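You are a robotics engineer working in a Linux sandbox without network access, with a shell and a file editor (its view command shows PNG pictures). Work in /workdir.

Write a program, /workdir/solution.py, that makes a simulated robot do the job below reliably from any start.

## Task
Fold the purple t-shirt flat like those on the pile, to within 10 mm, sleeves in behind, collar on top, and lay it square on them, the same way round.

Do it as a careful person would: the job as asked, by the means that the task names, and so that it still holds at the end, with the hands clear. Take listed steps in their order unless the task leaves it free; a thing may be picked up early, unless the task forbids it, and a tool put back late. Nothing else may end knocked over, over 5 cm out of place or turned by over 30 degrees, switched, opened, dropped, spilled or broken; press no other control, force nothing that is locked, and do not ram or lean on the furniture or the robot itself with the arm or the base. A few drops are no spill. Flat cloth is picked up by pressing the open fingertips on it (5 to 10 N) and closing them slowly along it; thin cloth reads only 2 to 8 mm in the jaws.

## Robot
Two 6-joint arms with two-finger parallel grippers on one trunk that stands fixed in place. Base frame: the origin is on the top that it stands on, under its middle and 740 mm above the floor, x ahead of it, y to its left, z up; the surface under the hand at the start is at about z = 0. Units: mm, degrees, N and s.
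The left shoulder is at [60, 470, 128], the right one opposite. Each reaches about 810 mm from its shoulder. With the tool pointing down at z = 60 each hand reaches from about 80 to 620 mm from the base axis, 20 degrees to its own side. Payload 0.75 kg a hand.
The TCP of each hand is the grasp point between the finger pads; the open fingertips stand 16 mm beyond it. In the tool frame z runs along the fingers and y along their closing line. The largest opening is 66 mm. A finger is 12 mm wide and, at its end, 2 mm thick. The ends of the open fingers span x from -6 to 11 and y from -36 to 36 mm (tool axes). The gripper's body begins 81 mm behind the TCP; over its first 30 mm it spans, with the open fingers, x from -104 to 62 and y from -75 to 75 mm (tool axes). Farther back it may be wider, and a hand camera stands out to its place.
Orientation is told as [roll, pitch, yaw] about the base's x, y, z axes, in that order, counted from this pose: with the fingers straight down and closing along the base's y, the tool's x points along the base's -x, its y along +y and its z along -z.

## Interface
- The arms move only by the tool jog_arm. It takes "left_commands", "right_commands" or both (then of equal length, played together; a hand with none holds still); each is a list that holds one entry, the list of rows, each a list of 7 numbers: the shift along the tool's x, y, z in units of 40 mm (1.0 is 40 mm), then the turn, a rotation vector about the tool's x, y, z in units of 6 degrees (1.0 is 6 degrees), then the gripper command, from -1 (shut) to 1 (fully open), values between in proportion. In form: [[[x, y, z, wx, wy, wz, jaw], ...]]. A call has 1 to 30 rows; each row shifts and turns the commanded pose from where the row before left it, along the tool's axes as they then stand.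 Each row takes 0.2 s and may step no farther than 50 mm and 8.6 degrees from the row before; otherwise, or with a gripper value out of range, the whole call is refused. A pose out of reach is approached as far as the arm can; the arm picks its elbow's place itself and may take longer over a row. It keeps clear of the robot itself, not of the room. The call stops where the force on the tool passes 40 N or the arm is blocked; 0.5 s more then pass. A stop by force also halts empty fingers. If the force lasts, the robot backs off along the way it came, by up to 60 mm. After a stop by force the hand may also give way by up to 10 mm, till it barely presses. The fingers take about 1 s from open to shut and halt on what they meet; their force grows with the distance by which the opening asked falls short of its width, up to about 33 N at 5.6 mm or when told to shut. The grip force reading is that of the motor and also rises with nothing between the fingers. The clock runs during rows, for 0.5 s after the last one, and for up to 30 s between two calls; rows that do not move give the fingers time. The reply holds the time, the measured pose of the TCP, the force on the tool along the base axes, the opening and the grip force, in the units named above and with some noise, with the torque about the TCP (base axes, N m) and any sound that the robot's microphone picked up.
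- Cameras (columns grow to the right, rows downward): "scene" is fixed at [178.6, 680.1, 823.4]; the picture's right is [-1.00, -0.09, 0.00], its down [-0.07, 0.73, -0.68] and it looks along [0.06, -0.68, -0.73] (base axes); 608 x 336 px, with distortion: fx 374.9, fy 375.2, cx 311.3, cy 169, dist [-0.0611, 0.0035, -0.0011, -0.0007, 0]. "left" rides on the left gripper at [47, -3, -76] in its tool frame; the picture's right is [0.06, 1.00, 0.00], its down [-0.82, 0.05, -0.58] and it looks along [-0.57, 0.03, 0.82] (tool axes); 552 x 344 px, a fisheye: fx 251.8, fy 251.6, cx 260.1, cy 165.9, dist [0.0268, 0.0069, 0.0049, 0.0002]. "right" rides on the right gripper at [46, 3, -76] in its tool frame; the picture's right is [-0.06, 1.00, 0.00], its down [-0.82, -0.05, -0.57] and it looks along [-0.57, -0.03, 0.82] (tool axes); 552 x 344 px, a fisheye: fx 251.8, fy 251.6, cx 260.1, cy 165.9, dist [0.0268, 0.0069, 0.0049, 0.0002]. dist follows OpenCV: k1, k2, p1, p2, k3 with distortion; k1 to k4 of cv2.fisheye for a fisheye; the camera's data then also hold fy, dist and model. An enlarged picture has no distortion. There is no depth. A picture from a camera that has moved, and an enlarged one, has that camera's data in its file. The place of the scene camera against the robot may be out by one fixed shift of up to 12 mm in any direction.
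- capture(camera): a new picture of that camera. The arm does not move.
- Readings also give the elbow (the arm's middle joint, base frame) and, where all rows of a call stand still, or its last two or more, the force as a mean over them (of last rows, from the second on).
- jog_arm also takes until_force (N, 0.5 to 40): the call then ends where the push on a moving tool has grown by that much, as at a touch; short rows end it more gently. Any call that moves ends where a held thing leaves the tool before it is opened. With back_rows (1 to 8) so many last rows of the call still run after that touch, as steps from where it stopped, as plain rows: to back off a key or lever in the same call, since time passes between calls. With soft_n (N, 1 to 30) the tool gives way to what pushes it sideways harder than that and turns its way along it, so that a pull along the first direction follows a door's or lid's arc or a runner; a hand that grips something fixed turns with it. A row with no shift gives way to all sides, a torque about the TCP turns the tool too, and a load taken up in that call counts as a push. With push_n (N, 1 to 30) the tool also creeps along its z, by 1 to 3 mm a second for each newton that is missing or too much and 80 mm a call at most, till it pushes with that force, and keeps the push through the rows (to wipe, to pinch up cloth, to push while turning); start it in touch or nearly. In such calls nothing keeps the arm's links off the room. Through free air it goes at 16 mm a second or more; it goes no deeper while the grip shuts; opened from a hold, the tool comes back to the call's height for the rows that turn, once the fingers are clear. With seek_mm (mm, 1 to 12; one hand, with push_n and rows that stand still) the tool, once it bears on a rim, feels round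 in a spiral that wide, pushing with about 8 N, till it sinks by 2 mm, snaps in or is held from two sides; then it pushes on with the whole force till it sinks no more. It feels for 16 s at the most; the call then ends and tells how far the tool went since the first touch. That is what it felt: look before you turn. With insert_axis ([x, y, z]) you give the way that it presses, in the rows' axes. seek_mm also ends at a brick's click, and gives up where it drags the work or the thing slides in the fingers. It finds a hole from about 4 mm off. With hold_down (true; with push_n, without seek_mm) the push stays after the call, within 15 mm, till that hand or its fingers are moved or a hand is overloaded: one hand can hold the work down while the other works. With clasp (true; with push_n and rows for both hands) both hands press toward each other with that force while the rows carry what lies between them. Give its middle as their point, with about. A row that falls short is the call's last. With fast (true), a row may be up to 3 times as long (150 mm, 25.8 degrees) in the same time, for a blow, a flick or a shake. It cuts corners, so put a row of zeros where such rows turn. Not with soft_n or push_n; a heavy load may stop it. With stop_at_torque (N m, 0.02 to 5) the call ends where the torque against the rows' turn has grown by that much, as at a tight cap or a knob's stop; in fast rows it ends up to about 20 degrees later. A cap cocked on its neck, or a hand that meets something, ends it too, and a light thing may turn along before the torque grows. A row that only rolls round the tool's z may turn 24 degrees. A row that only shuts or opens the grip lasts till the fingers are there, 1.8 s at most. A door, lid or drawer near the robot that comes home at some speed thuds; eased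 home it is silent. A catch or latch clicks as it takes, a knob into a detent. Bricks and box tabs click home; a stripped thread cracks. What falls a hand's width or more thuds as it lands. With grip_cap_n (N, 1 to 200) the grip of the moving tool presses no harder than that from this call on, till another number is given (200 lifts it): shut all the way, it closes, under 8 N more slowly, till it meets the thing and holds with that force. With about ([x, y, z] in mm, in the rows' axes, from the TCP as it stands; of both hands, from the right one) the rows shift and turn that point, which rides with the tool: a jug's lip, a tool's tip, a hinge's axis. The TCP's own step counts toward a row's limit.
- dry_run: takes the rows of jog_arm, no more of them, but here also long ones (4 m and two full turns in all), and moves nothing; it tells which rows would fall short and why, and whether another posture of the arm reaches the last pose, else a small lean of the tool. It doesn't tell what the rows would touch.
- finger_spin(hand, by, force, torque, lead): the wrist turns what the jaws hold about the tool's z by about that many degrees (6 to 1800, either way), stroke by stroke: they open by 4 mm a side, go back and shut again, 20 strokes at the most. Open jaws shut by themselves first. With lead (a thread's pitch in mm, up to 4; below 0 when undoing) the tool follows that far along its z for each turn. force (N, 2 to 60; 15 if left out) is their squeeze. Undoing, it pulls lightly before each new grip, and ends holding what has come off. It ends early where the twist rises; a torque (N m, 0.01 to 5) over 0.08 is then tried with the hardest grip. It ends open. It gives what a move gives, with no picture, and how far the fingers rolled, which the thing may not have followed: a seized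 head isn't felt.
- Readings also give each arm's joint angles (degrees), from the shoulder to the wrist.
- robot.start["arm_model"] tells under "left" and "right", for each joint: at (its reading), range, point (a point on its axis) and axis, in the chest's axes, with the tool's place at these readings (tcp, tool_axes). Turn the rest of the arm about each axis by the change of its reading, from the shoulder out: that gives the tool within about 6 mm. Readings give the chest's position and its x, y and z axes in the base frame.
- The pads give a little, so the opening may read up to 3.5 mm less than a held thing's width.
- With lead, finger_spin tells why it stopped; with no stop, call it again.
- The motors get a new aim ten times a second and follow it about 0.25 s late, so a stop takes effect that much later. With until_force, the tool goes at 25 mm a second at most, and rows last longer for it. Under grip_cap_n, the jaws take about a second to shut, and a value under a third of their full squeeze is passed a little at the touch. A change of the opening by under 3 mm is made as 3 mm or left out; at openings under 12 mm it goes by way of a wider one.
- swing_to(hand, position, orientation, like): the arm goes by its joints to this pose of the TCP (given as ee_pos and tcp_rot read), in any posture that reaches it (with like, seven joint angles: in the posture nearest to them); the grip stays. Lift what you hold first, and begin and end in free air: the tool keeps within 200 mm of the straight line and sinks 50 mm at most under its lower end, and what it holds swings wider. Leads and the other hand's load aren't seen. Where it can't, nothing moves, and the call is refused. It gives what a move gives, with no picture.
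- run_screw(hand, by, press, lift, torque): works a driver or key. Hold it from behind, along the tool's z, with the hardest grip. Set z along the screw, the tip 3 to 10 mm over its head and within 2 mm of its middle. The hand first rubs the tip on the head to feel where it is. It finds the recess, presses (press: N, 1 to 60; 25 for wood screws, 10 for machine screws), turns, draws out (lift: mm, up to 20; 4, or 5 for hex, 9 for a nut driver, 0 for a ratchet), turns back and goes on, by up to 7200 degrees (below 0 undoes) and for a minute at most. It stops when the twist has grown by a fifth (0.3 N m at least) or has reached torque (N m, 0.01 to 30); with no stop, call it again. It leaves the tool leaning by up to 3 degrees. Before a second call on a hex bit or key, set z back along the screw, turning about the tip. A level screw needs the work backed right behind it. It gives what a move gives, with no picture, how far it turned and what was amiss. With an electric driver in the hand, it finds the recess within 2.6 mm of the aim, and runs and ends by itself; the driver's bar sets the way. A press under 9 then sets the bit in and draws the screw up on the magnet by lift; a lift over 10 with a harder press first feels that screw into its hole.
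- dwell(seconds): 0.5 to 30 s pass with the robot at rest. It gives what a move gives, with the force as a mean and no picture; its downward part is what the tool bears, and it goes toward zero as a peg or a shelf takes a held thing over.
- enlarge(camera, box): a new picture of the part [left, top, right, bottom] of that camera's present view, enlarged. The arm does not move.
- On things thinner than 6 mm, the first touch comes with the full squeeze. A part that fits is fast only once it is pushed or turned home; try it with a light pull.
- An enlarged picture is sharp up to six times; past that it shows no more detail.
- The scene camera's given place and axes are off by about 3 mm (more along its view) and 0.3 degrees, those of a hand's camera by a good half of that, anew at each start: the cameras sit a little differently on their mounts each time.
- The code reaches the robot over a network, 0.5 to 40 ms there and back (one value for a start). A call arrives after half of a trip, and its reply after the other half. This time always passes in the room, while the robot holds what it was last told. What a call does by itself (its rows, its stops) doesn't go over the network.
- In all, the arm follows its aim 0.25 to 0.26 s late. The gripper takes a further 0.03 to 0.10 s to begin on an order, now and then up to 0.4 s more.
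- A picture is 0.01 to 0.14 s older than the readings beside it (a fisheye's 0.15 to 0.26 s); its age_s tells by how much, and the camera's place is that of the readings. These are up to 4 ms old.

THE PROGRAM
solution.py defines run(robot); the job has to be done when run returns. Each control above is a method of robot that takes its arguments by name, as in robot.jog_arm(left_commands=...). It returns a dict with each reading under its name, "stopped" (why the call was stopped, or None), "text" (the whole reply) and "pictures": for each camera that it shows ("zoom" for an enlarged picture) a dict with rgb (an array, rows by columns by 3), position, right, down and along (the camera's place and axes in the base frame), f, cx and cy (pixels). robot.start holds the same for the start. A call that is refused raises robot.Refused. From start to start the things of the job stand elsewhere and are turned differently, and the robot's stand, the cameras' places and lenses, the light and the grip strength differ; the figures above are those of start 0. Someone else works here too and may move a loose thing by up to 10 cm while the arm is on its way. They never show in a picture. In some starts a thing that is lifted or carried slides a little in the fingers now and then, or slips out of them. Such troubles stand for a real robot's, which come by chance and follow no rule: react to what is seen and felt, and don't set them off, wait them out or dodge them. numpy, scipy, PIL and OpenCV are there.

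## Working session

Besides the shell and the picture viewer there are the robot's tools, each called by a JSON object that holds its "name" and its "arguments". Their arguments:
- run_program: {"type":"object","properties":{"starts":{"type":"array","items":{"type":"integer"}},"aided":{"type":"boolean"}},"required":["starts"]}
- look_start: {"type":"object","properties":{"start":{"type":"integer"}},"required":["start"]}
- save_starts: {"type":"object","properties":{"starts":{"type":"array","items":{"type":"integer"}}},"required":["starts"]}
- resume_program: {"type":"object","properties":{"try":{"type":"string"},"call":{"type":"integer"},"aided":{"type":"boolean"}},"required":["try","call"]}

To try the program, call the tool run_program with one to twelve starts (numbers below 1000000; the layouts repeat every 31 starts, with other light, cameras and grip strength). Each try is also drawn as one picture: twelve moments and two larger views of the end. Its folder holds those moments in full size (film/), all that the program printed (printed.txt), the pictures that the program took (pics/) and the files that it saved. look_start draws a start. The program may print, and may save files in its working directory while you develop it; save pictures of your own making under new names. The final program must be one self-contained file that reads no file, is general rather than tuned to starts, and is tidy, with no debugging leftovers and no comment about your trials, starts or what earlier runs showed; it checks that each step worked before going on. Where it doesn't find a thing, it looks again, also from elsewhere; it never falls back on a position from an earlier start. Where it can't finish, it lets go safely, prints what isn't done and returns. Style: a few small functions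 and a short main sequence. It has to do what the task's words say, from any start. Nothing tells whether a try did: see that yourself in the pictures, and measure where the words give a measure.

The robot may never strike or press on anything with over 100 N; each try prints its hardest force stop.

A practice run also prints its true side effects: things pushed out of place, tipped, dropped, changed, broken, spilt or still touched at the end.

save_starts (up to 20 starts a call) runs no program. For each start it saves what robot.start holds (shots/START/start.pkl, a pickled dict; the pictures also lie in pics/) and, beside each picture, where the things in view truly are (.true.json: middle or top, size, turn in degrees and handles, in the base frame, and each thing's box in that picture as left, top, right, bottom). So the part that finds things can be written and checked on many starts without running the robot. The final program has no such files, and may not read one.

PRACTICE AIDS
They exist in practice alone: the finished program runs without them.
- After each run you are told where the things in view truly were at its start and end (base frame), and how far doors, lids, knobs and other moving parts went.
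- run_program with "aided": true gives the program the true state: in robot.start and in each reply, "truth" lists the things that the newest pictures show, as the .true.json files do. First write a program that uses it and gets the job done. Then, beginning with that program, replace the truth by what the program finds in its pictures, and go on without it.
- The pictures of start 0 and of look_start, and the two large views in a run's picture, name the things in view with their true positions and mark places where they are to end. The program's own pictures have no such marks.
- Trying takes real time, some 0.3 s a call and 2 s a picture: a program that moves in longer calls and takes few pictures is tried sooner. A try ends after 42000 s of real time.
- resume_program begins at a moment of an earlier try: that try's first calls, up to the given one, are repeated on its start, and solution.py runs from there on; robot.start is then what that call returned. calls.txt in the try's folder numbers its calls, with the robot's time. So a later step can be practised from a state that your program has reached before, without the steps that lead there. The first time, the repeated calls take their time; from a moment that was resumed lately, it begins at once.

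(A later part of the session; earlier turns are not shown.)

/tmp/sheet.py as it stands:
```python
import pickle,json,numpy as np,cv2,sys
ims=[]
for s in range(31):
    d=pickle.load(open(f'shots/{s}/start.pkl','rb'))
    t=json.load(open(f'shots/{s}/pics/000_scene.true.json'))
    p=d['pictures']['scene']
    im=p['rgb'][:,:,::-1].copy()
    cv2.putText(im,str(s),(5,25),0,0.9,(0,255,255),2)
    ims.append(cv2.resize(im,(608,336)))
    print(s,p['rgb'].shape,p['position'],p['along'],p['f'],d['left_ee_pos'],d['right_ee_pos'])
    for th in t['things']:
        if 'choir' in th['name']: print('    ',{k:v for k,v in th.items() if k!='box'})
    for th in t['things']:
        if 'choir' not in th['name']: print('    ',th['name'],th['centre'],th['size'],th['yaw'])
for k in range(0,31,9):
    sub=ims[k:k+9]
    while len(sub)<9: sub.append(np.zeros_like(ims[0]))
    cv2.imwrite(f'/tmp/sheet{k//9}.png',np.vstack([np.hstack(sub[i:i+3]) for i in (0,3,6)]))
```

```bash
cd /workdir; cat src/job2.py
```

```text
# ---------------------------------------------------------------- the job

SIDE = {"left": 1, "right": -1}
ROPE_LAID = np.array([[255, 0], [150, 280], [-150, 280], [-255, 0]])


def rectangle(points, angle):
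    """The frame at the middle of the points' bounding box along `angle`, and that box's size."""
    local = Frame(np.zeros(2), angle).local(points)
    low, high = np.percentile(local, [0.3, 99.7], axis=0)
    return Frame(Frame(np.zeros(2), angle).world((low + high) / 2), angle), high - low + CELL


def abreast(way):
    """Both hands' paths from waypoints of x, y and z of their middle, the bearing to the left one and their distance."""
    rows = spaced(way)
    return {h: np.column_stack([rows[:, :2] + SIDE[h] * rows[:, 4:] / 2 * toward(rows[:, 3]), rows[:, 2], rows[:, 3] - way[0][3]])
            for h in HANDS}


def waypoint(frame, v, z, width):
    """Hands abreast across a garment's frame, whichever way it points."""
    return [*frame.world([0, v]), z, 90 + wrap(frame.angle, 180), width]


class Job:
    def __init__(self, robot):
        self.arms = Arms(robot)
        self.eyes, self.hands = Eyes(self.arms), Hands(self.arms)

    # ------------------------------------------------------------ looking

    def find_pile(self):
        pictures = []
        for hand in HANDS:
            half = grid(np.linspace(0, 520, 7), SIDE[hand] * np.linspace(0, 460, 6))
            pictures += self.eyes.cover(hand, at_height(half, 0), (450, 620))
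        note = self.eyes.chart(pictures, (-300, -600), (700, 600), 50).note()
        if note is None:
            raise Trouble("the pile is not in view")
        self.measure_pile(self.eyes.calibrate(np.append(note, 50)))

    def pile_chart(self, middle, height):
        hand = "right" if middle[1] < 0 else "left"
        pictures = self.eyes.cover(hand, at_height(middle + grid([-130, 0, 130], [-130, 0, 130]), height), (330, 460))
        return lambda z: self.eyes.chart(pictures, middle - 220, middle + 220, z)

    def measure_pile(self, mark):
        chart_at = self.pile_chart(mark[:2], mark[2])
        marks, chart = chart_at(mark[2]).marks(), chart_at(mark[2] - 7)
        if marks is None:
            raise Trouble("the print on the pile is not in view")
        labels, _ = ndimage.label(ndimage.binary_opening(chart.cloth, iterations=4))
        angle = bearing(marks[1] - marks[2])
        angle += 90 * np.sign(wrap(bearing(marks[0] - marks[1:].mean(0)) - angle))
        self.arms.pile, self.arms.pile_size = rectangle(chart.xy[labels == chart.at(labels, marks[:1])[0]], angle)
        self.arms.pile_top = mark[2] + 3
        print("pile", self.arms.pile, self.arms.pile_size, mark, SPY.thing("folded"))  # DBG
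        show(chart, "pile", marks, [self.arms.pile.world(self.arms.pile_size / 2 * [[1, 1], [1, -1], [-1, -1], [-1, 1]])])  # DBG

    def site(self, outline, x, y, angle):
        """The frame at x, y or farther left in which that outline lies clear of the pile."""
        frames = [Frame(np.array([x, left], float), angle) for left in range(y, 300, 5)]
        return min(frames, key=lambda frame: self.arms.over_pile(frame.world(trace(outline, 10)[0]), 20).sum())

    def choose_bench(self):
        self.bench, self.rope_site = self.site(PATTERN, 530, 100, 160), self.site(ROPE_LAID, 445, 145, 180)
        corners = self.arms.pile.world(self.arms.pile_size / 2 * grid((-1, 1), (-1, 1)))
        self.rope_start = max(-40, (corners[:, 1] + 70 - np.maximum(0, 260 - corners[:, 0])).max())
        print("bench", self.bench, self.rope_site, self.rope_start)  # DBG

    def look(self, points, name="", height=3):
        """The shirt, looked for round `points` and from there on as far as it goes."""
        pictures = []
        for _ in range(3):
            pictures += self.eyes.cover("left", at_height(points, 0), (430, 600), most=3)
            chart = self.eyes.chart(pictures, (-100, -350), (720, 800), height)
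            shirt = Shirt(chart)
            points = shirt.edge + 16 * toward(shirt.normals)
            points = points[(chart.at(chart.seen, points) == 0) & ~self.arms.over_pile(points, 60)]
            if len(points) < 3:
                break
        show(chart, name, lines=[getattr(self, "frame", shirt.frame).world(PATTERN)])  # DBG
        print("shirt", len(pictures), shirt.frame.origin, round(shirt.frame.angle), "area", len(shirt.points) * 4, "neck %.2f sh %.2f %.2f hem %.2f sides %.2f %.2f all %.2f" % (shirt.fit(NECK), shirt.fit(SHOULDERS, -1), shirt.fit(SHOULDERS, 1), shirt.fit(HEM), shirt.fit(SIDES, -1), shirt.fit(SIDES, 1), shirt.fits.mean()), shirt.face_up())  # DBG
        save(self)  # DBG
        return shirt

    def look_bench(self, name=""):
        return self.look(self.bench.world(grid(np.linspace(-230, 230, 7), np.linspace(-20, 450, 6))), name)

    # ------------------------------------------------------------ unfolding

    def tip(self, shirt, score, inset=22):
        """A pinch just inside the point of the edge with the best score, and the bearing from it inward."""
        end = shirt.edge[np.argmax(score)]
        inward = bearing(shirt.points[norm(shirt.points - end) < 45].mean(0) - end)
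        return end + inset * toward(inward), inward

    def pull(self, grip, line, height):
        """The left hand hangs the shirt from one point and drags it out along the table."""
        self.let_go = np.array([345, self.rope_start + min(height, 530) + 30])
        path = spaced([[*grip, 0, 0], [*grip, 170, 0], [345, self.rope_start, height, 0], [*self.let_go, 25, 0]])
        self.hands.carry({"left": Move(grip, line, path, opening=60, anchored=False, slack=2)})
        self.hands.release(["left"], 90)

    def spread(self, grips, lines, frame, depth, drag, widest, **how):
        """Both hands hang the shirt up, stretch it and lay it down along the frame, ending at its origin."""
        span, middle = grips["left"] - grips["right"], (grips["left"] + grips["right"]) / 2
        width, back = min(norm(span), widest), min(depth + drag, frame.origin[0] - 200)
        start = [*middle, 0, bearing(span), norm(span)]
        paths = abreast([start, [*middle, 120, *start[3:]], waypoint(frame, back, depth + 70, width)])
        self.hands.carry({h: Move(grips[h], lines[h], paths[h], **how) for h in HANDS})
        for _ in range(3):
            if width >= widest:
                break
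            way = [waypoint(frame, back, depth + 70, w) for w in (width, min(width + 40, widest))]
            self.hands.follow(abreast(way), step=12)
            width, reached = way[1][4], norm(self.arms.tip("left") - self.arms.tip("right"))
            print("stretch", width, reached)  # DBG
            if reached < width - 17:
                width = reached + 12
                break
        snap("hang", "scene")  # DBG
        way = ((back, depth + 70), (depth + drag, depth + 30), (45, 55), (20, 12))
        self.hands.follow(abreast([waypoint(frame, v, z, width) for v, z in way]), step=V["lay"])
        self.let_go = frame.world([width / 2, 20])
        self.hands.release(HANDS, frame.angle + 180, V["sstroke"] * how.get("anchored", True))

    def spread_rope(self, shirt):
        ends = {"left": self.tip(shirt, shirt.edge[:, 1])}
        ends["right"] = self.tip(shirt, norm(shirt.edge - ends["left"][0]))
        self.spread({h: ends[h][0] for h in HANDS}, {h: ends[h][1] + 90 for h in HANDS}, self.rope_site, 270, 30, 510,
                    opening=60, anchored=False, slack=2)

    def pair(self, shirt, places):
        """These two places of the pattern for the two hands; None if the shirt could not end face down that way."""
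        order = np.argsort(shirt.frame.world(places)[:, 1])[::-1]
        if (shirt.face_up() or shirt.fits.mean() > 0.8) and shirt.face_up() == (places[order[0]][0] > 0):
            return None
        return dict(zip(HANDS, shirt.frame.world(places)[order]))

    def shoulder_grips(self, shirt):
        distance, near = shirt.tree.query(shirt.frame.world([[-145, 385], [145, 385]]))
        if shirt.fit(NECK) > 0.6 and shirt.fit(SHOULDERS) > 0.6 and distance.max() < 30 and len(shirt.points) * CELL ** 2 > 62000:
            return self.pair(shirt, shirt.frame.local(shirt.edge[near]) - [0, 30])

    def hem_grips(self, shirt):
        if shirt.fit(HEM) > 0.6 and min(shirt.fit(SIDES, s) for s in (-1, 1)) > 0.5 and len(shirt.points) * CELL ** 2 > 70000:
            hem = OUTLINE[HEM & shirt.fits, 0]
            return self.pair(shirt, np.array([[hem.min() + 10, 28], [hem.max() - 10, 28]]))

    def is_flat(self, shirt):
        parts = [shirt.fit(HEM), shirt.fit(NECK), shirt.fit(SIDES, -1), shirt.fit(SIDES, 1)]
        return min(parts) > 0.7 and not shirt.face_up() and abs(wrap(shirt.frame.angle - self.bench.angle)) < 20

    def unfold(self):
        shirt, last, pulls, hems = self.look(grid(np.linspace(50, 350, 4), np.linspace(0, 350, 4)), "heap"), None, 0, 0
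        for _ in range(10):
            if self.is_flat(shirt) or (hems >= 2 and self.hem_grips(shirt) and last == "hem"):
                return shirt
            step, around = "failed", grid(np.linspace(130, 570, 6), np.linspace(self.rope_start - 40, self.rope_start + 600, 7))
            try:
                if grips := self.hem_grips(shirt):
                    self.spread(grips, dict.fromkeys(HANDS, shirt.frame.angle + 180), self.bench, 425, V["drag"],
                                norm(grips["left"] - grips["right"]) + 14, slack=0.5)
                    step, hems = "hem", hems + 1
                elif last != "shoulders" and (grips := self.shoulder_grips(shirt)):
                    self.spread(grips, dict.fromkeys(HANDS, shirt.frame.angle), self.bench, 375, 70,
                                norm(grips["left"] - grips["right"]) + 20, slack=0.7)
                    step = "shoulders"
                elif last == "pull" and pulls >= 2:
                    self.spread_rope(shirt)
                    step = "rope"
                elif pulls == 0:
                    self.pull(*self.tip(shirt, shirt.edge @ toward(70), 35), 470)
                    step, pulls = "pull", 1
                else:
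                    grip, inward = self.tip(shirt, norm(shirt.edge - self.let_go))
                    self.pull(grip, inward + 90, 590)
                    step, pulls = "pull", pulls + 1
                last = step
            except (Trouble, self.arms.robot.Refused) as trouble:
                print("TROUBLE", trouble)
                self.recover()
            shirt = self.look_bench(step) if step in ("hem", "shoulders") else self.look(around, step)
        raise Trouble("the shirt did not come flat")

    def recover(self):
        """Lets go of the cloth and raises both hands."""
        arms = self.arms
        arms.queue = []
        for hand in HANDS:
            try:
                arms.plan({hand: [self.hands.shifted(hand, arms.aim(hand), [0, 0, 12])]}, {hand: OPEN}, rows=3)
                arms.plan({hand: [self.hands.shifted(hand, arms.aim(hand), [0, 30 * SIDE[hand], max(5, 170 - arms.tip(hand)[2])])]})
                arms.play()
            except (Trouble, arms.robot.Refused) as trouble:
                print("TROUBLE 2", trouble)

    # ------------------------------------------------------------ folding

    def arc(self, grip, target, line, top=0.75, end=9, lean=0, beyond=None, **how):
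        """The move that turns the cloth at `grip` over to `target`."""
        part = np.linspace(0, 1, 7)[1:]
        aim = target if beyond is None else beyond
        xy = grip + (aim - grip) * (0.5 * part + 0.25 - 0.25 * np.cos(np.pi * part))[:, None]
        z = top * norm(target - grip) / 2 * np.sin(np.pi * part) + (end + 0.26 * lean) * part
        if beyond is not None:
            xy, z = np.vstack([xy, target]), np.append(z, z[-1])
        return Move(grip, line, np.column_stack([xy, z, 0 * z]), lean=lean * toward(bearing(grip - target)), **how)

    def flip(self, *choices):
        moves = self.hands.carry(*choices)
        move = next(iter(moves.values()))
        self.hands.release(moves, bearing(move.path[-1, :2] - move.grip), V["stroke"], exact=True)

    def reach_of(self, shirt, side, v):
        """How far the cloth reaches to that side of the frame at v."""
        local = self.frame.local(shirt.points)
        return np.max(side * local[abs(local[:, 1] - v) < 8, 0], initial=0)

    def side_move(self, shirt, side, v, over=0, **how):
        u = self.reach_of(shirt, side, v) - 30
        at = lambda u, v: self.frame.world([side * u, v])
        return self.arc(at(u, v), at(2 * FOLD - u, v), self.frame.angle - side * (90 + 15 * (u > 165)), lean=V["lean"],
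                        beyond=at(2 * FOLD - u, v + over) if over else None, **how)

    def profile(self, shirt):
        print("profile", [[round(self.reach_of(shirt, side, v)) for v in (15, 60, 120, 200, 280, 340, 385)] for side in (-1, 1)])  # DBG
        return shirt

    def fold_side(self, shirt, side):
        way = V["side"][side > 0]
        print("SIDE", side, way)
        if way == "two":
            cuff, corner = self.side_move(shirt, side, 290, end=12), self.side_move(shirt, side, 20)
            self.flip({"left": cuff, "right": corner})
            return self.profile(self.look_bench(way))
        if way[0] == "c":
            self.flip(*[{h: self.side_move(shirt, side, int(way[1:]), top=1.0)} for h in HANDS])
            shirt = self.profile(self.look_bench(way))
        over = int(way[1:]) if way[0] == "o" else 0
        self.flip(*[{h: self.side_move(shirt, side, 290, over, end=12)} for h in HANDS])
        return self.profile(self.look_bench("cuff%d" % over))

    def correct_side(self, shirt, side):
        reach = self.reach_of(shirt, side, 25)
        if not FOLD + 12 < reach < 135:
            return shirt
        grip = self.frame.world([side * (reach - 24), 36])
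        path = spaced([[*grip, 0, 0], [*self.frame.world([side * (reach - 24 - 2 * (reach - FOLD - 2) - 6), 36]), 0, 0]])
        self.hands.wipe(*[{h: Move(grip, self.frame.angle, path, opening=40, anchored=False, level=3)} for h in HANDS])
        return self.profile(self.look_bench("wipe"))

    def strip_frame(self, shirt):
        angle = min(self.frame.angle + np.arange(-12, 12.1, 0.5), key=lambda a: rectangle(shirt.points, a)[1].prod())
        return rectangle(shirt.points, angle)

    def near_end(self, shirt, frame, u):
        local = frame.local(shirt.points)
        return local[abs(local[:, 0] - u) < 8, 1].min()

    def fold_half(self, shirt):
        frame, size = self.strip_frame(shirt)
        print("strip", frame, size)  # DBG
        moves = {}
        for hand in HANDS:
            u = SIDE[hand] * V["hu"]
            grip = frame.world([u, self.near_end(shirt, frame, u) + 30])
            moves[hand] = self.arc(grip, grip + (V["half"] - 60) * toward(frame.angle), frame.angle + 180, top=0.8, end=20, lean=V["lean"], slack=0.5, level=2)
        self.flip(moves)
        return self.look(frame.world(grid([-130, 0, 130], [-50, 100, 250])), "half", 8)

    def transfer(self, shirt):
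        frame, size = self.strip_frame(shirt)
        print("package", frame, size)  # DBG
        pile, top, length, inset, width = self.arms.pile, self.arms.pile_top, self.arms.pile_size[1], V["inset"], 2 * V["hu"]
        end = np.mean([self.near_end(shirt, frame, u * width / 2) for u in (-1, 1)])
        hang = size[1] / 2 - end - inset
        paths = abreast([waypoint(frame, end + inset, 0, width), waypoint(frame, -20, hang - 30, width), waypoint(frame, 0, hang + top + 30, width),
                         waypoint(pile, length / 2 + 25, hang + top + 30, width), waypoint(pile, length / 2 + 12, hang + top + 5, width),
                         waypoint(pile, inset - length / 2 + 25, top + 50, width), waypoint(pile, inset - length / 2, top + 12, width)])
        self.hands.carry({h: Move(frame.world([SIDE[h] * width / 2, end + inset]), frame.angle + 180, paths[h], opening=inset + 18, slack=0.5, level=5) for h in HANDS})
        snap("laid", "scene")  # DBG
        self.hands.release(HANDS, pile.angle + 180, V["stroke"], exact=True)
        show(self.pile_chart(pile.origin, top)(top + 8), "end", lines=[pile.world(self.arms.pile_size / 2 * [[1, 1], [1, -1], [-1, -1], [-1, 1]])])  # DBG


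FOLD = 90
STARTS = [0, 1, 2, 20, 7, 8, 9, 12, 15, 16, 19, 27]
SIDES_V = [("two", "o0"), ("o20", "c20"), ("c80", "o35"), ("two", "c80"), ("c20", "o20"), ("o0", "c50")]
V = {}


def job(robot):
    k = STARTS.index(start_no()) if start_no() in STARTS else 0
    V.update(side=SIDES_V[k % 6], lay=[42, 28, 48][k % 3], drag=[25, 50][k % 2], sstroke=[25, 0][k // 6], lean=[0, 28][(k // 2) % 2], stroke=[25, 25, 0][(k // 4) % 3],
             ease=[0, 2][k % 2], hu=[64, 72][(k // 3) % 2], half=[405, 415][k % 2], inset=[32, 44][(k // 2) % 2])
    print(V)
    j = Job(robot)
    j.find_pile()
    j.choose_bench()
    shirt = j.unfold()
    j.frame = shirt.frame
    j.profile(shirt)
    for side in (-1, 1):
        for step in (j.fold_side, j.correct_side):
            try:
                shirt = step(shirt, side)
            except (Trouble, robot.Refused) as trouble:
                print("TROUBLE", trouble)
                j.recover()
                shirt = j.look_bench("failed")
    j.transfer(j.fold_half(shirt))
    j.arms.plan({h: [j.arms.resting(h)] for h in HANDS})
    j.arms.play()
```

```bash
cd /workdir/dev; cat charts.py; cat sim.py; cat sheet.py; nproc; free -g
```

```text
"""charts.py RUN scale ncol [x0,x1,y0,y1] start:pattern ...  -> /tmp/a.png (x up, y left)"""
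import sys,glob,pickle,numpy as np,cv2,os,re
run=sys.argv[1]; sc=float(sys.argv[2]); nc=int(sys.argv[3]); win=sys.argv[4]; ims=[]
for a in sys.argv[5:]:
    s,pat=(a.split(':')+['*'])[:2]; r=run
    if '/' in s: r,s=s.split('/')
    d=f'/workdir/runs/{r}_start{s}' if r!='m' else f'/tmp/m_start{s}'
    fs=[f for f in sorted(glob.glob(d+'/c[0-9]*.pkl')) if pat=='*' or re.search(pat,os.path.basename(f)[1:-4])]
    if os.environ.get('LAST'): fs=fs[-int(os.environ['LAST']):]
    for f in fs:
        c=pickle.load(open(f,'rb')); H,W=c['seen'].shape; cell=c.get('cell',2.)
        if win=='all': x0,y0=c['corner']; x1,y1=x0+H*cell,y0+W*cell
        elif win[0]=='c':
            R=float(win[1:]); m=np.concatenate([np.reshape(l,(-1,2)) for l in c['lines']]) if c['lines'] else np.array([c['corner']+np.array([H,W])*cell/2]); m=(m.min(0)+m.max(0))/2; x0,x1,y0,y1=m[0]-R,m[0]+R,m[1]-R,m[1]+R
        else: x0,x1,y0,y1=map(float,win.split(','))
        h,w=int((x1-x0)*sc),int((y1-y0)*sc)
        M=np.float32([[-1/sc/cell,0,(y1-c['corner'][1])/cell],[0,-1/sc/cell,(x1-c['corner'][0])/cell]])
        src=c['rgb'][:,:,::-1]
        if sc*cell<0.8: src=cv2.GaussianBlur(src,(0,0),0.35/(sc*cell))
        im=cv2.warpAffine(src,M,(w,h),flags=cv2.WARP_INVERSE_MAP|cv2.INTER_LINEAR)
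        g=float(os.environ.get('GAM',0.8)); im=(255*(im/255.)**g).astype(np.uint8)
        px=lambda p:np.c_[(y1-np.atleast_2d(p)[:,1])*sc,(x1-np.atleast_2d(p)[:,0])*sc].round().astype(np.int32)
        if not os.environ.get('NOL'):
            for l in c['lines']: cv2.polylines(im,[px(l)],True,(0,200,0),1)
        for m in c['marks']: cv2.drawMarker(im,tuple(px(m)[0]),(0,255,255),0,9)
        t=c['truth']
        if t and not os.environ.get('NOT'):
            for k,p in enumerate(t['own_corners']+[t['neck']]): cv2.circle(im,tuple(px(p)[0]),2,[(0,0,255),(0,128,255),(255,255,0),(0,255,0),(255,255,255)][k],-1)
        if c['pile'] and os.environ.get('PILE'):
            p=c['pile']; a=np.radians(p['yaw']); R=np.array([[np.cos(a),np.sin(a)],[-np.sin(a),np.cos(a)]])
            cv2.polylines(im,[px(np.array([[1,1],[1,-1],[-1,-1],[-1,1]])*[94.5,114.5]@R+p['centre'][:2])],True,(0,0,255),1)
        n=f"{s} {os.path.basename(f)[1:-4]}"+(f" z{t['top_z']:.0f}" if t else '')
        cv2.putText(im,n,(2,11),0,0.4,(0,0,0),3); cv2.putText(im,n,(2,11),0,0.4,(0,255,255),1); ims.append(im)
    if os.environ.get('ROW'):
        while len(ims)%nc: ims.append(np.zeros_like(ims[0]))
h=max(i.shape[0] for i in ims); w=max(i.shape[1] for i in ims)
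ims=[np.pad(i,((0,h-i.shape[0]+1),(0,w-i.shape[1]+1),(0,0))) for i in ims]
while len(ims)%nc: ims.append(np.zeros_like(ims[0]))
cv2.imwrite(os.environ.get('OUT','/tmp/a.png'),np.vstack([np.hstack(ims[i:i+nc]) for i in range(0,len(ims),nc)]))
"""kinematic stand-in with a flat painted table: python sim.py START"""
import sys,os,pickle,json,importlib.util,numpy as np,cv2
sys.path.insert(0,'/workdir/dev'); import lib
from lib import A,Ro,R0,SH
class Sim:
    class Refused(Exception): pass
    def __init__(s,n,S):
        s.S=S; s.start=pickle.load(open(f'/workdir/shots/{n}/start.pkl','rb')); s.start['truth']=json.load(open(f'/workdir/shots/{n}/pics/000_scene.true.json'))['things']
        s.r=dict(s.start); s.P={h:list(lib.pose(s.r,h)) for h in SH}; s.rng=np.random.default_rng(n)
        s.d={h:np.r_[0,0,0,s.rng.uniform(-4,4,3)] for h in SH}; s.log=[]
        s.mount={h:(s.P[h][1].T@(c['position']-s.P[h][0]),s.P[h][1].T@np.c_[c['right'],c['down'],c['along']]) for h,c in s.start['pictures'].items() if h in SH}
        t=max([t for t in s.start['truth'] if 'folded' in t['name']],key=lambda t:t['centre'][2]); s.pile=S.Frame(A(t['centre'][:2]),t['yaw']+90)
        s.shapes=[A([t for t in s.start['truth'] if 'choir' in t['name']][0]['corners'])[:,:2]]
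        F=S.Frame; P=S.PATTERN; box=lambda a,b,c,d:A([[a,c],[b,c],[b,d],[a,d]],float); f=F(A([535.,105]),161); g=F(A([190.,230]),-21)
        rope=[A([[345,520],[290,200],[340,20],[400,250]],float)]; tri=[F(A([627.,236]),207).world(np.c_[P[:,0],P[:,1].clip(200,500)])]
        clip=lambda a,b,c=0:[f.world(np.c_[P[:,0].clip(a,b),P[:,1].clip(c,500)])]
        s.script=[[box(280,420,200,500)],rope,tri,[g.world(np.c_[P[:,0],P[:,1].clip(0,350)])],clip(-300,300)]; s.clip=clip; s.tail=True
        s.tri=F(A([520.,60]),140)
    def jog_arm(s,**k):
        r=dict(s.r); r['text']=''; s.log.append(k)
        for h in SH:
            for row in k.get(h+'_commands',[[]])[0]:
                assert np.linalg.norm(row[:3])*40<=50 and np.linalg.norm(row[3:6])*6<=8.6 and abs(row[6])<=1,row
                p,R=s.P[h]; s.P[h]=[p+R@row[:3]*40,R@Ro.from_rotvec(A(row[3:6])*6,degrees=True).as_matrix()]
                if not lib.ok(h,*s.P[h],0): print('   sim: unreachable',h,s.P[h][0].round(),lib.ik(h,*s.P[h]))
                r[h+'_finger_gap']=max(3,33*(row[6]+1))
            r[h+'_ee_pos']=s.P[h][0].round(1).tolist(); r[h+'_tcp_rot']=Ro.from_matrix(s.P[h][1]@R0).as_euler('xyz',degrees=True).round(1).tolist()
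        if any(s.r[h+'_finger_gap']<4<r[h+'_finger_gap'] for h in SH) and s.script: s.shapes=s.script.pop(0)
        elif not s.script and any(s.r[h+'_finger_gap']<4<r[h+'_finger_gap'] for h in SH):
            import traceback; fr=sys._getframe(); L={}
            while fr: L[fr.f_code.co_name]=fr.f_locals; fr=fr.f_back
            if 'fold_side' in L and ('over' in L['fold_side'] or L['fold_side']['way']=='two'): s.shapes=s.clip(-110,300) if L['fold_side']['side']<0 else s.clip(-92,110)
            if 'fold_half' in L: s.shapes=s.clip(-92,92,205)
            if 'transfer' in L: s.shapes=[]
        r['time']+=0.5+0.2*max(len(k.get(h+'_commands',[[]])[0]) for h in SH); s.r=r; return r
    def capture(s,camera):
        if camera=='scene': return {}
        h=camera; p,R=s.P[h]; t,R=s.S.forward(h,s.S.inverse(h,p+16*R[:,2],R)+s.d[h]); p=t-16*R[:,2]
        c=dict(s.start['pictures'][h]); c['position']=p+R@s.mount[h][0]; c['right'],c['down'],c['along']=(R@s.mount[h][1]).T
        im=np.full((344*2,552*2,3),(200,190,170),np.uint8)
        def poly(P,z,col):
            P=np.concatenate([np.linspace(a,b,12) for a,b in zip(P,np.roll(P,-1,0))]); u=lib.project(c,np.c_[P,np.full(len(P),z)])
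            cv2.fillPoly(im,[((u*2+.5)*16).astype(np.int32)],col,cv2.LINE_AA,4)
        box=lambda a,b,v=0:s.pile.world(A([[-a,v-b],[a,v-b],[a,v+b],[-a,v+b]]))
        for P in s.shapes: poly(P,3,(90,60,130))
        poly(box(94,114),62,(90,60,130)); poly(box(20,22,-19),62,(220,170,60)); poly(box(67,5,-74),62,(210,200,210))
        c['rgb']=cv2.resize(im,(552,344),interpolation=cv2.INTER_AREA); return {'pictures':{h:c}}
def load():
    sp=importlib.util.spec_from_file_location('sol','/workdir/solution.py'); S=importlib.util.module_from_spec(sp); sys.modules['sol']=S; sp.loader.exec_module(S); return S
if __name__=='__main__':
    n=int(sys.argv[1]); os.system(f'rm -rf /tmp/m_start{n}'); os.makedirs(f'/tmp/m_start{n}'); os.chdir(f'/tmp/m_start{n}')
    S=load(); m=Sim(n,S); S.run(m); print(m.d)
import sys,cv2,numpy as np,glob,os
# usage: sheet.py ncol width files...
nc=int(sys.argv[1]); W=int(sys.argv[2]); fs=sys.argv[3:]
ims=[]
for f in fs:
    im=cv2.imread(f)
    if im is None: im=np.zeros((336,608,3),np.uint8)
    H=int(W*float(os.environ.get('AR',0.6))); s=min(W/im.shape[1],H/im.shape[0])
    im=cv2.resize(im,None,fx=s,fy=s,interpolation=cv2.INTER_AREA if s<1 else cv2.INTER_CUBIC)
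    o=np.zeros((H,W,3),np.uint8); o[:im.shape[0],:im.shape[1]]=im[:H,:W]
    t=f.split('/'); name=(next((x for x in t if 'start' in x),'').replace('_start','/')+' '+t[-1][:-4])
    cv2.putText(o,name,(3,13),0,0.45,(0,0,0),3); cv2.putText(o,name,(3,13),0,0.45,(0,255,255),1); ims.append(o)
while len(ims)%nc: ims.append(np.zeros_like(ims[0]))
cv2.imwrite('/tmp/a.png',np.vstack([np.hstack(ims[i:i+nc]) for i in range(0,len(ims),nc)]))
2
               total        used        free      shared  buff/cache   available
Mem:               3           0           3           0           0           3
Swap:              0           0           0
```

```bash
cd /workdir/runs/009_start8; ls; ls pics | grep png | tr '\n' ' '; grep -v "^#" log.txt | cut -c1-220 | tail -70
```

```text
c01_pile.pkl
c02_heap.pkl
c03_pull.pkl
c04_pull.pkl
c05_rope.pkl
c06_shoulders.pkl
c07_hem.pkl
c08_cuff0.pkl
c09_wipe.pkl
c10_c50.pkl
c11_cuff0.pkl
c12_half.pkl
c13_end.pkl
calls.txt
film
film.png
log.txt
pics
printed.txt
s113.state
s129.state
s143.state
s152.state
s163.state
s174.state
s186.state
s53.state
s65.state
s79.state
s97.state
solution.py
000_left.png 000_right.png 000_scene.png 003_left.png 005_left.png 009_right.png 011_right.png 014_left.png 016_left.png 018_left.png 021_left.png 023_left.png 026_left.png 029_left.png 031_left.png 033_left.png 036_left.png 039_right.png 041_right.png 044_right.png 046_right.png 048_right.png 051_right.png 053_right.png 056_right.png 058_right.png 061_right.png 063_right.png 066_left.png 071_left.png 075_left.png 079_left.png 081_left.png 086_left.png 090_left.png 094_left.png 096_left.png 098_left.png 104_left.png 105_right.png 110_scene.png 112_left.png 113_right.png 116_left.png 119_left.png 124_left.png 125_right.png 128_scene.png 130_left.png 131_right.png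 135_left.png 137_left.png 142_left.png 143_right.png 146_scene.png 148_left.png 149_right.png 152_left.png 155_left.png 161_left.png 163_left.png 166_left.png 168_left.png 170_left.png 175_left.png 178_left.png 180_left.png 185_left.png 187_left.png 190_left.png 192_left.png 197_left.png 199_left.png 202_left.png 204_left.png 210_left.png 211_right.png 213_left.png 214_right.png 218_left.png 222_left.png 223_right.png 225_scene.png 226_left.png 227_right.png 230_right.png 232_right.png shirt 2 [584.3 251.3] 217 area 80720 neck 1.00 sh 1.00 1.00 hem 0.00 sides 0.00 0.56 all 0.47 False
touch 30 {'left': (array([212., 155.]), 217, array([269., 347., 445., -58.]), array([-32., -17.,  60.,   2., 119.,  80.])), 'right': (array([388., -71.]), 217, array([171.,  78., 445., -58.]), array([77., 12., 46.,  4., 
lag {'left': array([0.3, 1.7, 0.1]), 'right': array([1. , 0.3, 0.4])}
   snap pinch left 101
   snap pinch right 102
stretch 306.299615096573 294.52090483798975
   snap hang scene 105
   snap held left 107
   snap held right 108
== chart 06_shoulders after call 113 {'top_z': 21.0, 'own_corners': [[245.0, 383.0, 2.0], [139.0, 101.0, 2.0], [394.0, -85.0, 8.0], [553.0, 280.0, 1.0]], 'lies_open': 0.95, 'neck': [588.0, 76.0, 2.0]}
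shirt 2 [190.3 242.5] 338 area 139236 neck 0.97 sh 1.00 1.00 hem 0.96 sides 1.00 0.78 all 0.79 True
touch 53 {'left': (array([270., 365.]), 518, array([268., 344., 495.,   2.]), array([-29., -16.,  49.,  -2., 118.,  79.])), 'right': (array([165., 105.]), 518, array([172.,  81., 495.,   2.]), array([80., 12., 42., -4., 
lag {'left': array([ 0.6,  0.1, -0.4]), 'right': array([ 1.4, -0.7,  1.6])}
   snap pinch left 117
   snap pinch right 118
stretch 294.0 283.88191588304807
   snap hang scene 121
   snap held left 123
   snap held right 124
== chart 07_hem after call 129 {'top_z': 24.0, 'own_corners': [[596.0, 217.0, 14.0], [485.0, -57.0, 9.0], [239.0, 38.0, 1.0], [271.0, 370.0, 14.0]], 'lies_open': 0.91, 'neck': [150.0, 247.0, 6.0]}
shirt 2 [541.8  87.7] 156 area 133328 neck 0.80 sh 0.67 1.00 hem 1.00 sides 1.00 1.00 all 0.71 False
profile [[152, 153, 154, 158, 213, 164, 126], [157, 155, 155, 154, 168, 187, 160]]
SIDE -1 o0
touch 4 {'left': (array([205.,  44.]), 261, array([276., 203.,  12.,   0.]), array([-51.,   9., 119.,   0.,  52., -42.]))}
lag {'left': array([0.2, 3. , 0.6])}
   snap pinch left 134
   snap held left 136
== chart 08_cuff0 after call 143 {'top_z': 39.0, 'own_corners': [[596.0, 217.0, 14.0], [468.0, -10.0, 19.0], [308.0, 195.0, 22.0], [274.0, 372.0, 14.0]], 'lies_open': 0.7, 'neck': [156.0, 262.0, 2.0]}
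shirt 3 [540.7  83.8] 155 area 100076 neck 0.90 sh 0.00 1.00 hem 0.51 sides 0.00 1.00 all 0.42 False
profile [[71, 124, 101, 74, 68, 68, 67], [156, 155, 155, 154, 168, 188, 156]]
touch 37 {'left': (array([473.,  21.]), 156, array([492.,  65.,   0.,   0.]), array([-41.,  53.,  46.,  -6.,  76.,  74.]))}
lag {'left': array([ 2.2, -0.7,  4.5])}
   snap wiped left 147
== chart 09_wipe after call 152 {'top_z': 39.0, 'own_corners': [[596.0, 217.0, 14.0], [478.0, 3.0, 17.0], [308.0, 195.0, 22.0], [274.0, 372.0, 14.0]], 'lies_open': 0.68, 'neck': [156.0, 262.0, 2.0]}
shirt 2 [540.1  86.4] 156 area 96816 neck 0.80 sh 0.00 1.00 hem 0.45 sides 0.00 1.00 all 0.40 False
profile [[23, 100, 89, 72, 65, 64, 64], [157, 157, 155, 154, 170, 190, 165]]
SIDE 1 c50
touch 71 {'left': (array([548., 224.]), 66, array([518., 157.,   9.,   0.]), array([-39.,  46.,  58.,  12.,  75., 162.]))}
lag {'left': array([ 1.3, -1.4,  2.2])}
   snap pinch left 156
   snap held left 158
== chart 10_c50 after call 163 {'top_z': 38.0, 'own_corners': [[532.0, 109.0, 18.0], [471.0, -4.0, 16.0], [309.0, 191.0, 22.0], [305.0, 375.0, 13.0]], 'lies_open': 0.61, 'neck': [166.0, 273.0, 7.0]}
shirt 2 [206.1 351.7] 330 area 85512 neck 0.40 sh 0.00 0.92 hem 0.34 sides 0.00 0.97 all 0.29 False
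profile [[32, 109, 97, 77, 67, 62, 57], [78, 85, 105, 133, 181, 196, 134]]
touch 0 {'left': (array([341., 349.]), 66, array([286., 226.,  12.,   0.]), array([-47.,   8., 121.,  -0.,  51., -23.]))}
lag {'left': array([-0.4, -1. ,  1.3])}
   snap pinch left 167
   snap held left 169
== chart 11_cuff0 after call 174 {'top_z': 45.0, 'own_corners': [[534.0, 115.0, 19.0], [470.0, -11.0, 16.0], [299.0, 161.0, 26.0], [239.0, 210.0, 23.0]], 'lies_open': 0.52, 'neck': [158.0, 259.0, 2.0]}
shirt 2 [191.5 331.1] 333 area 74252 neck 0.40 sh 0.00 1.00 hem 0.36 sides 0.00 0.94 all 0.30 False
profile [[32, 117, 106, 89, 89, 83, 79], [82, 91, 97, 94, 86, 82, 77]]
strip Frame(origin=array([350.4, 177.1]), angle=np.float64(149.99030212394158)) [202.  421.7]
touch 439 {'left': (array([544., 148.]), 330, array([237., 326.,  20.,   0.]), array([-29.,  -9., 141., -14.,  52., -80.])), 'right': (array([450.,  36.]), 330, array([143., 214.,  20.,   0.]), array([85., 54., 47., -6.,
lag {'left': array([ 4.4, -0.8,  7.1]), 'right': array([1.8, 1.5, 3.1])}
   snap pinch left 179
   snap pinch right 180
   snap held left 182
   snap held right 183
== chart 12_half after call 186 {'top_z': 52.0, 'own_corners': [[248.0, 306.0, 15.0], [120.0, 196.0, 27.0], [262.0, 167.0, 30.0], [217.0, 217.0, 17.0]], 'lies_open': 0.3, 'neck': [143.0, 267.0, 3.0]}
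shirt 1 [353.  212.9] 145 area 42676 neck 0.00 sh 0.00 0.00 hem 0.64 sides 0.78 0.00 all 0.23 False
package Frame(origin=array([243. , 231.5]), angle=np.float64(145.99030212394158)) [222.5 208.7]
touch 88 {'left': (array([341., 252.]), 326, array([ 117., -131.,   72.,   17.]), array([ -84.,   42.,   54.,   -2.,   68., -157.])), 'right': (array([261., 133.]), 326, array([  76., -269.,   72.,   17.]), array([ 63., 
lag {'left': array([1.1, 0.4, 0.7]), 'right': array([0.2, 2.3, 5.8])}
   snap pinch left 190
   snap pinch right 191
   snap laid scene 193
   snap held left 194
   snap held right 195
== chart 13_end after call 200 {'top_z': 99.0, 'own_corners': [[262.0, -140.0, 41.0], [206.0, -340.0, 20.0], [108.0, -249.0, 68.0], [180.0, -262.0, 89.0]], 'lies_open': 0.33, 'neck': [256.0, -289.0, 64.0]}
END Fri Jan  1 21:58:40 2027
```

```bash
cd /workdir/dev; python charts.py 009 0.62 4 0,680,-150,480 8:'0[5-9]|1[0-2]'; cp /tmp/a.png /tmp/b.png; P=/workdir/runs/009_start8/pics; python sheet.py 3 520 $P/110_scene.png $P/128_scene.png $P/146_scene.png $P/161_left.png $P/163_left.png $P/210_left.png $P/213_left.png $P/222_left.png $P/225_scene.png
```

```text
(no output)
```

View /tmp/b.png

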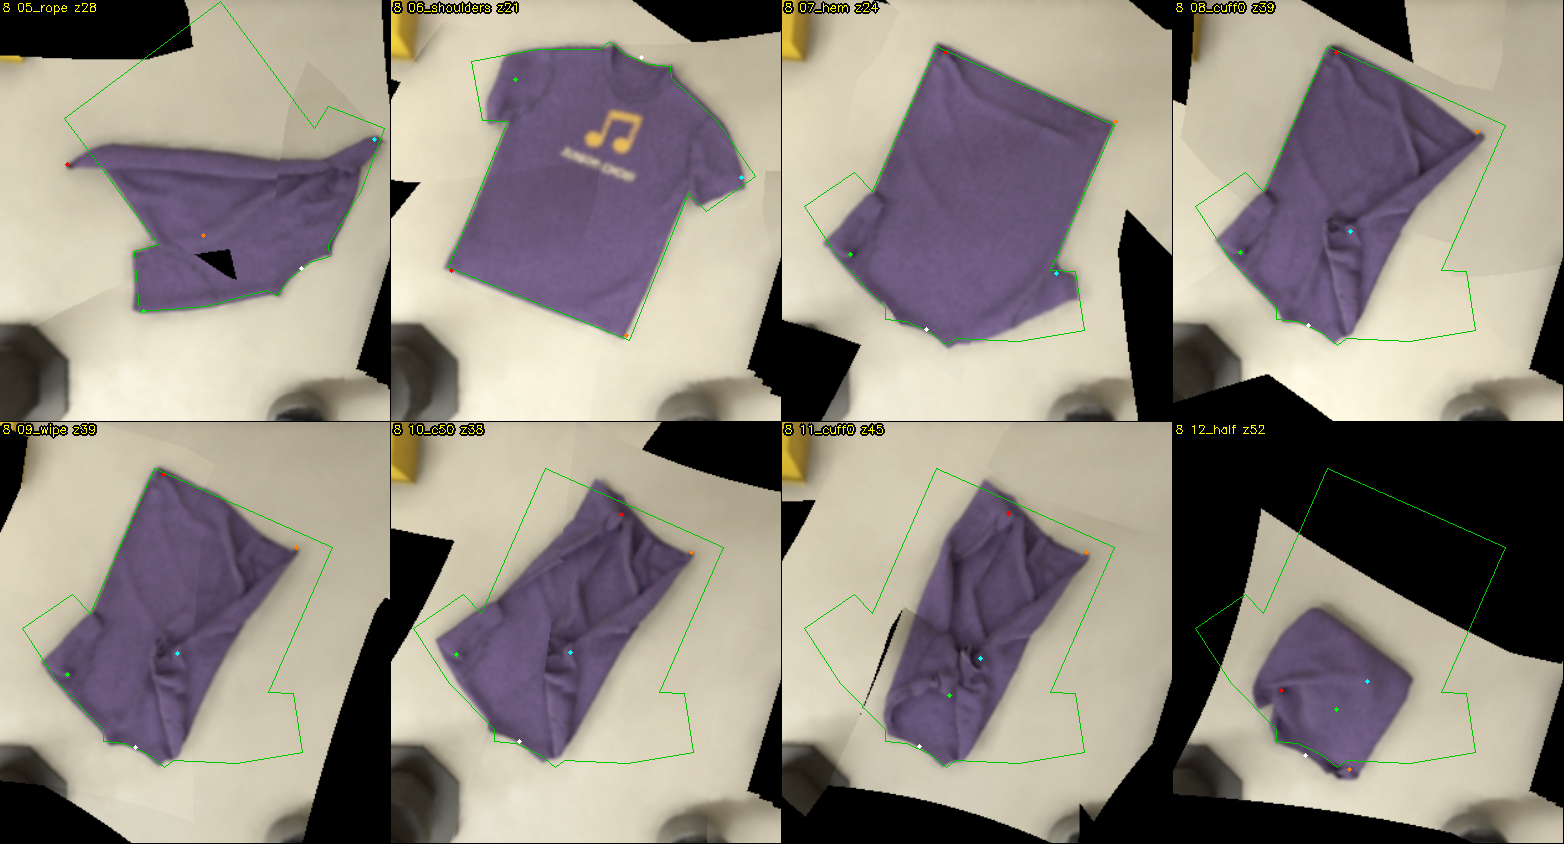

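View /tmp/a.png

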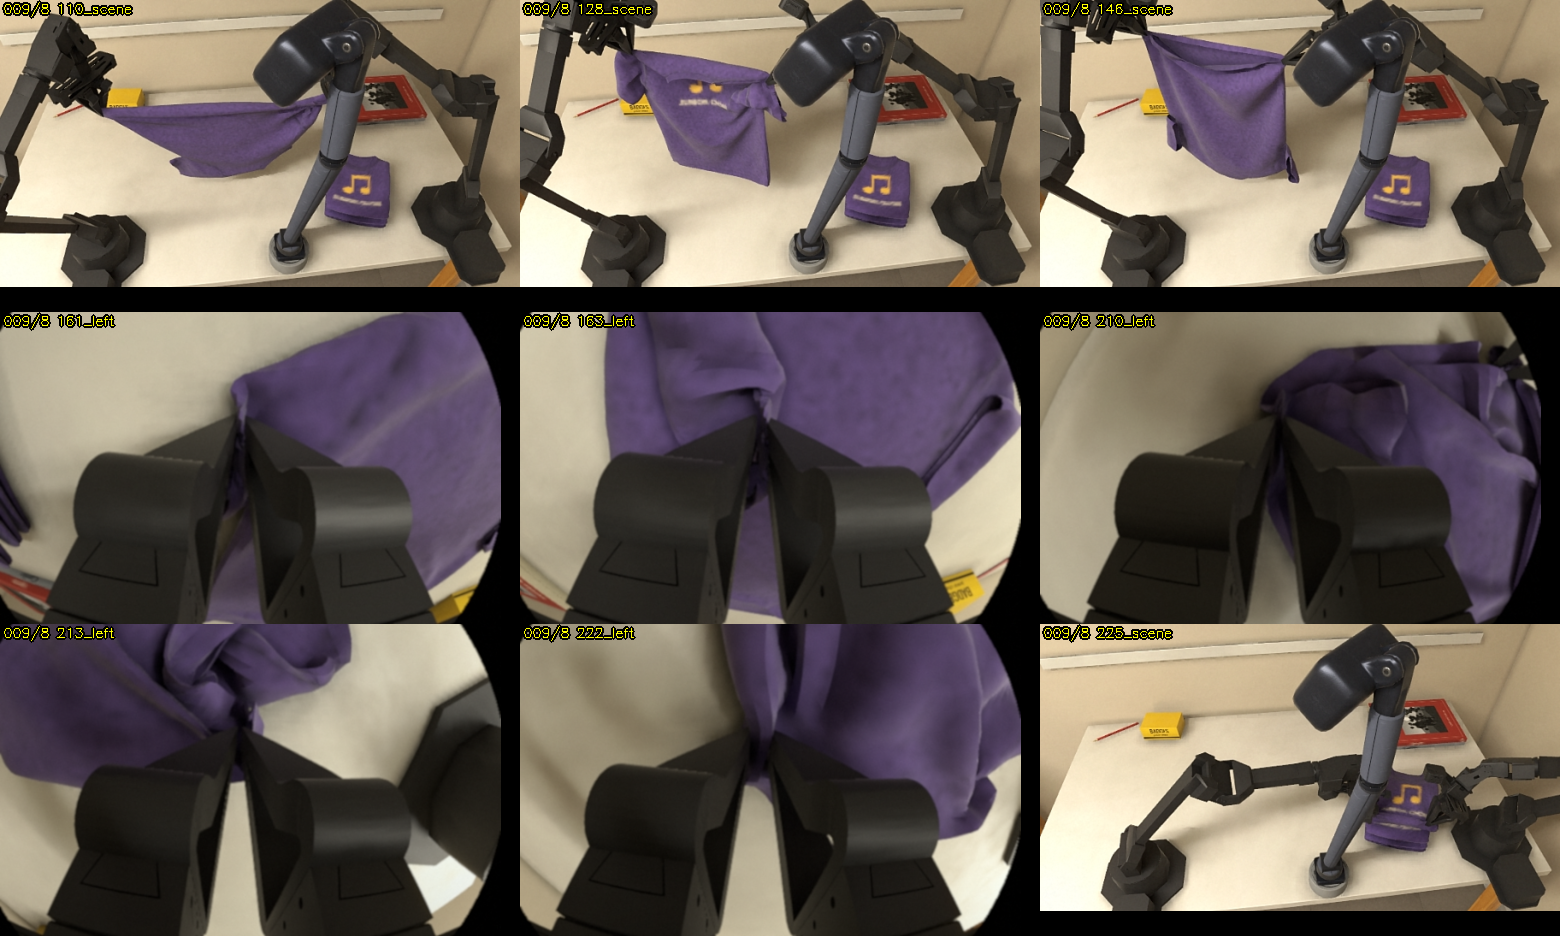

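```bash
cd /workdir/dev; which gcc cc g++ clang tcc rustc; python -c "import numba" ; ROW=1 NOL=1 python charts.py 009 0.22 10 20,700,-120,680 0:'0[2-9]|1[01]' 1:'0[2-9]|1[01]' 2:'0[2-9]|1[01]' 20:'0[2-9]|1[01]' 9:'0[2-9]|1[01]' 12:'0[2-9]|1[01]' 15:'0[2-9]|1[01]' 16:'0[2-9]|1[01]' 19:'0[2-9]|1[01]' 27:'0[2-9]|1[01]'
```

```text
which: no gcc in (/usr/local/sbin:/usr/local/bin:/usr/sbin:/usr/bin:/sbin:/bin)
which: no cc in (/usr/local/sbin:/usr/local/bin:/usr/sbin:/usr/bin:/sbin:/bin)
which: no g++ in (/usr/local/sbin:/usr/local/bin:/usr/sbin:/usr/bin:/sbin:/bin)
which: no clang in (/usr/local/sbin:/usr/local/bin:/usr/sbin:/usr/bin:/sbin:/bin)
which: no tcc in (/usr/local/sbin:/usr/local/bin:/usr/sbin:/usr/bin:/sbin:/bin)
which: no rustc in (/usr/local/sbin:/usr/local/bin:/usr/sbin:/usr/bin:/sbin:/bin)
Traceback (most recent call last):
  File "<string>", line 1, in <module>
    import numba
ModuleNotFoundError: No module named 'numba'
```

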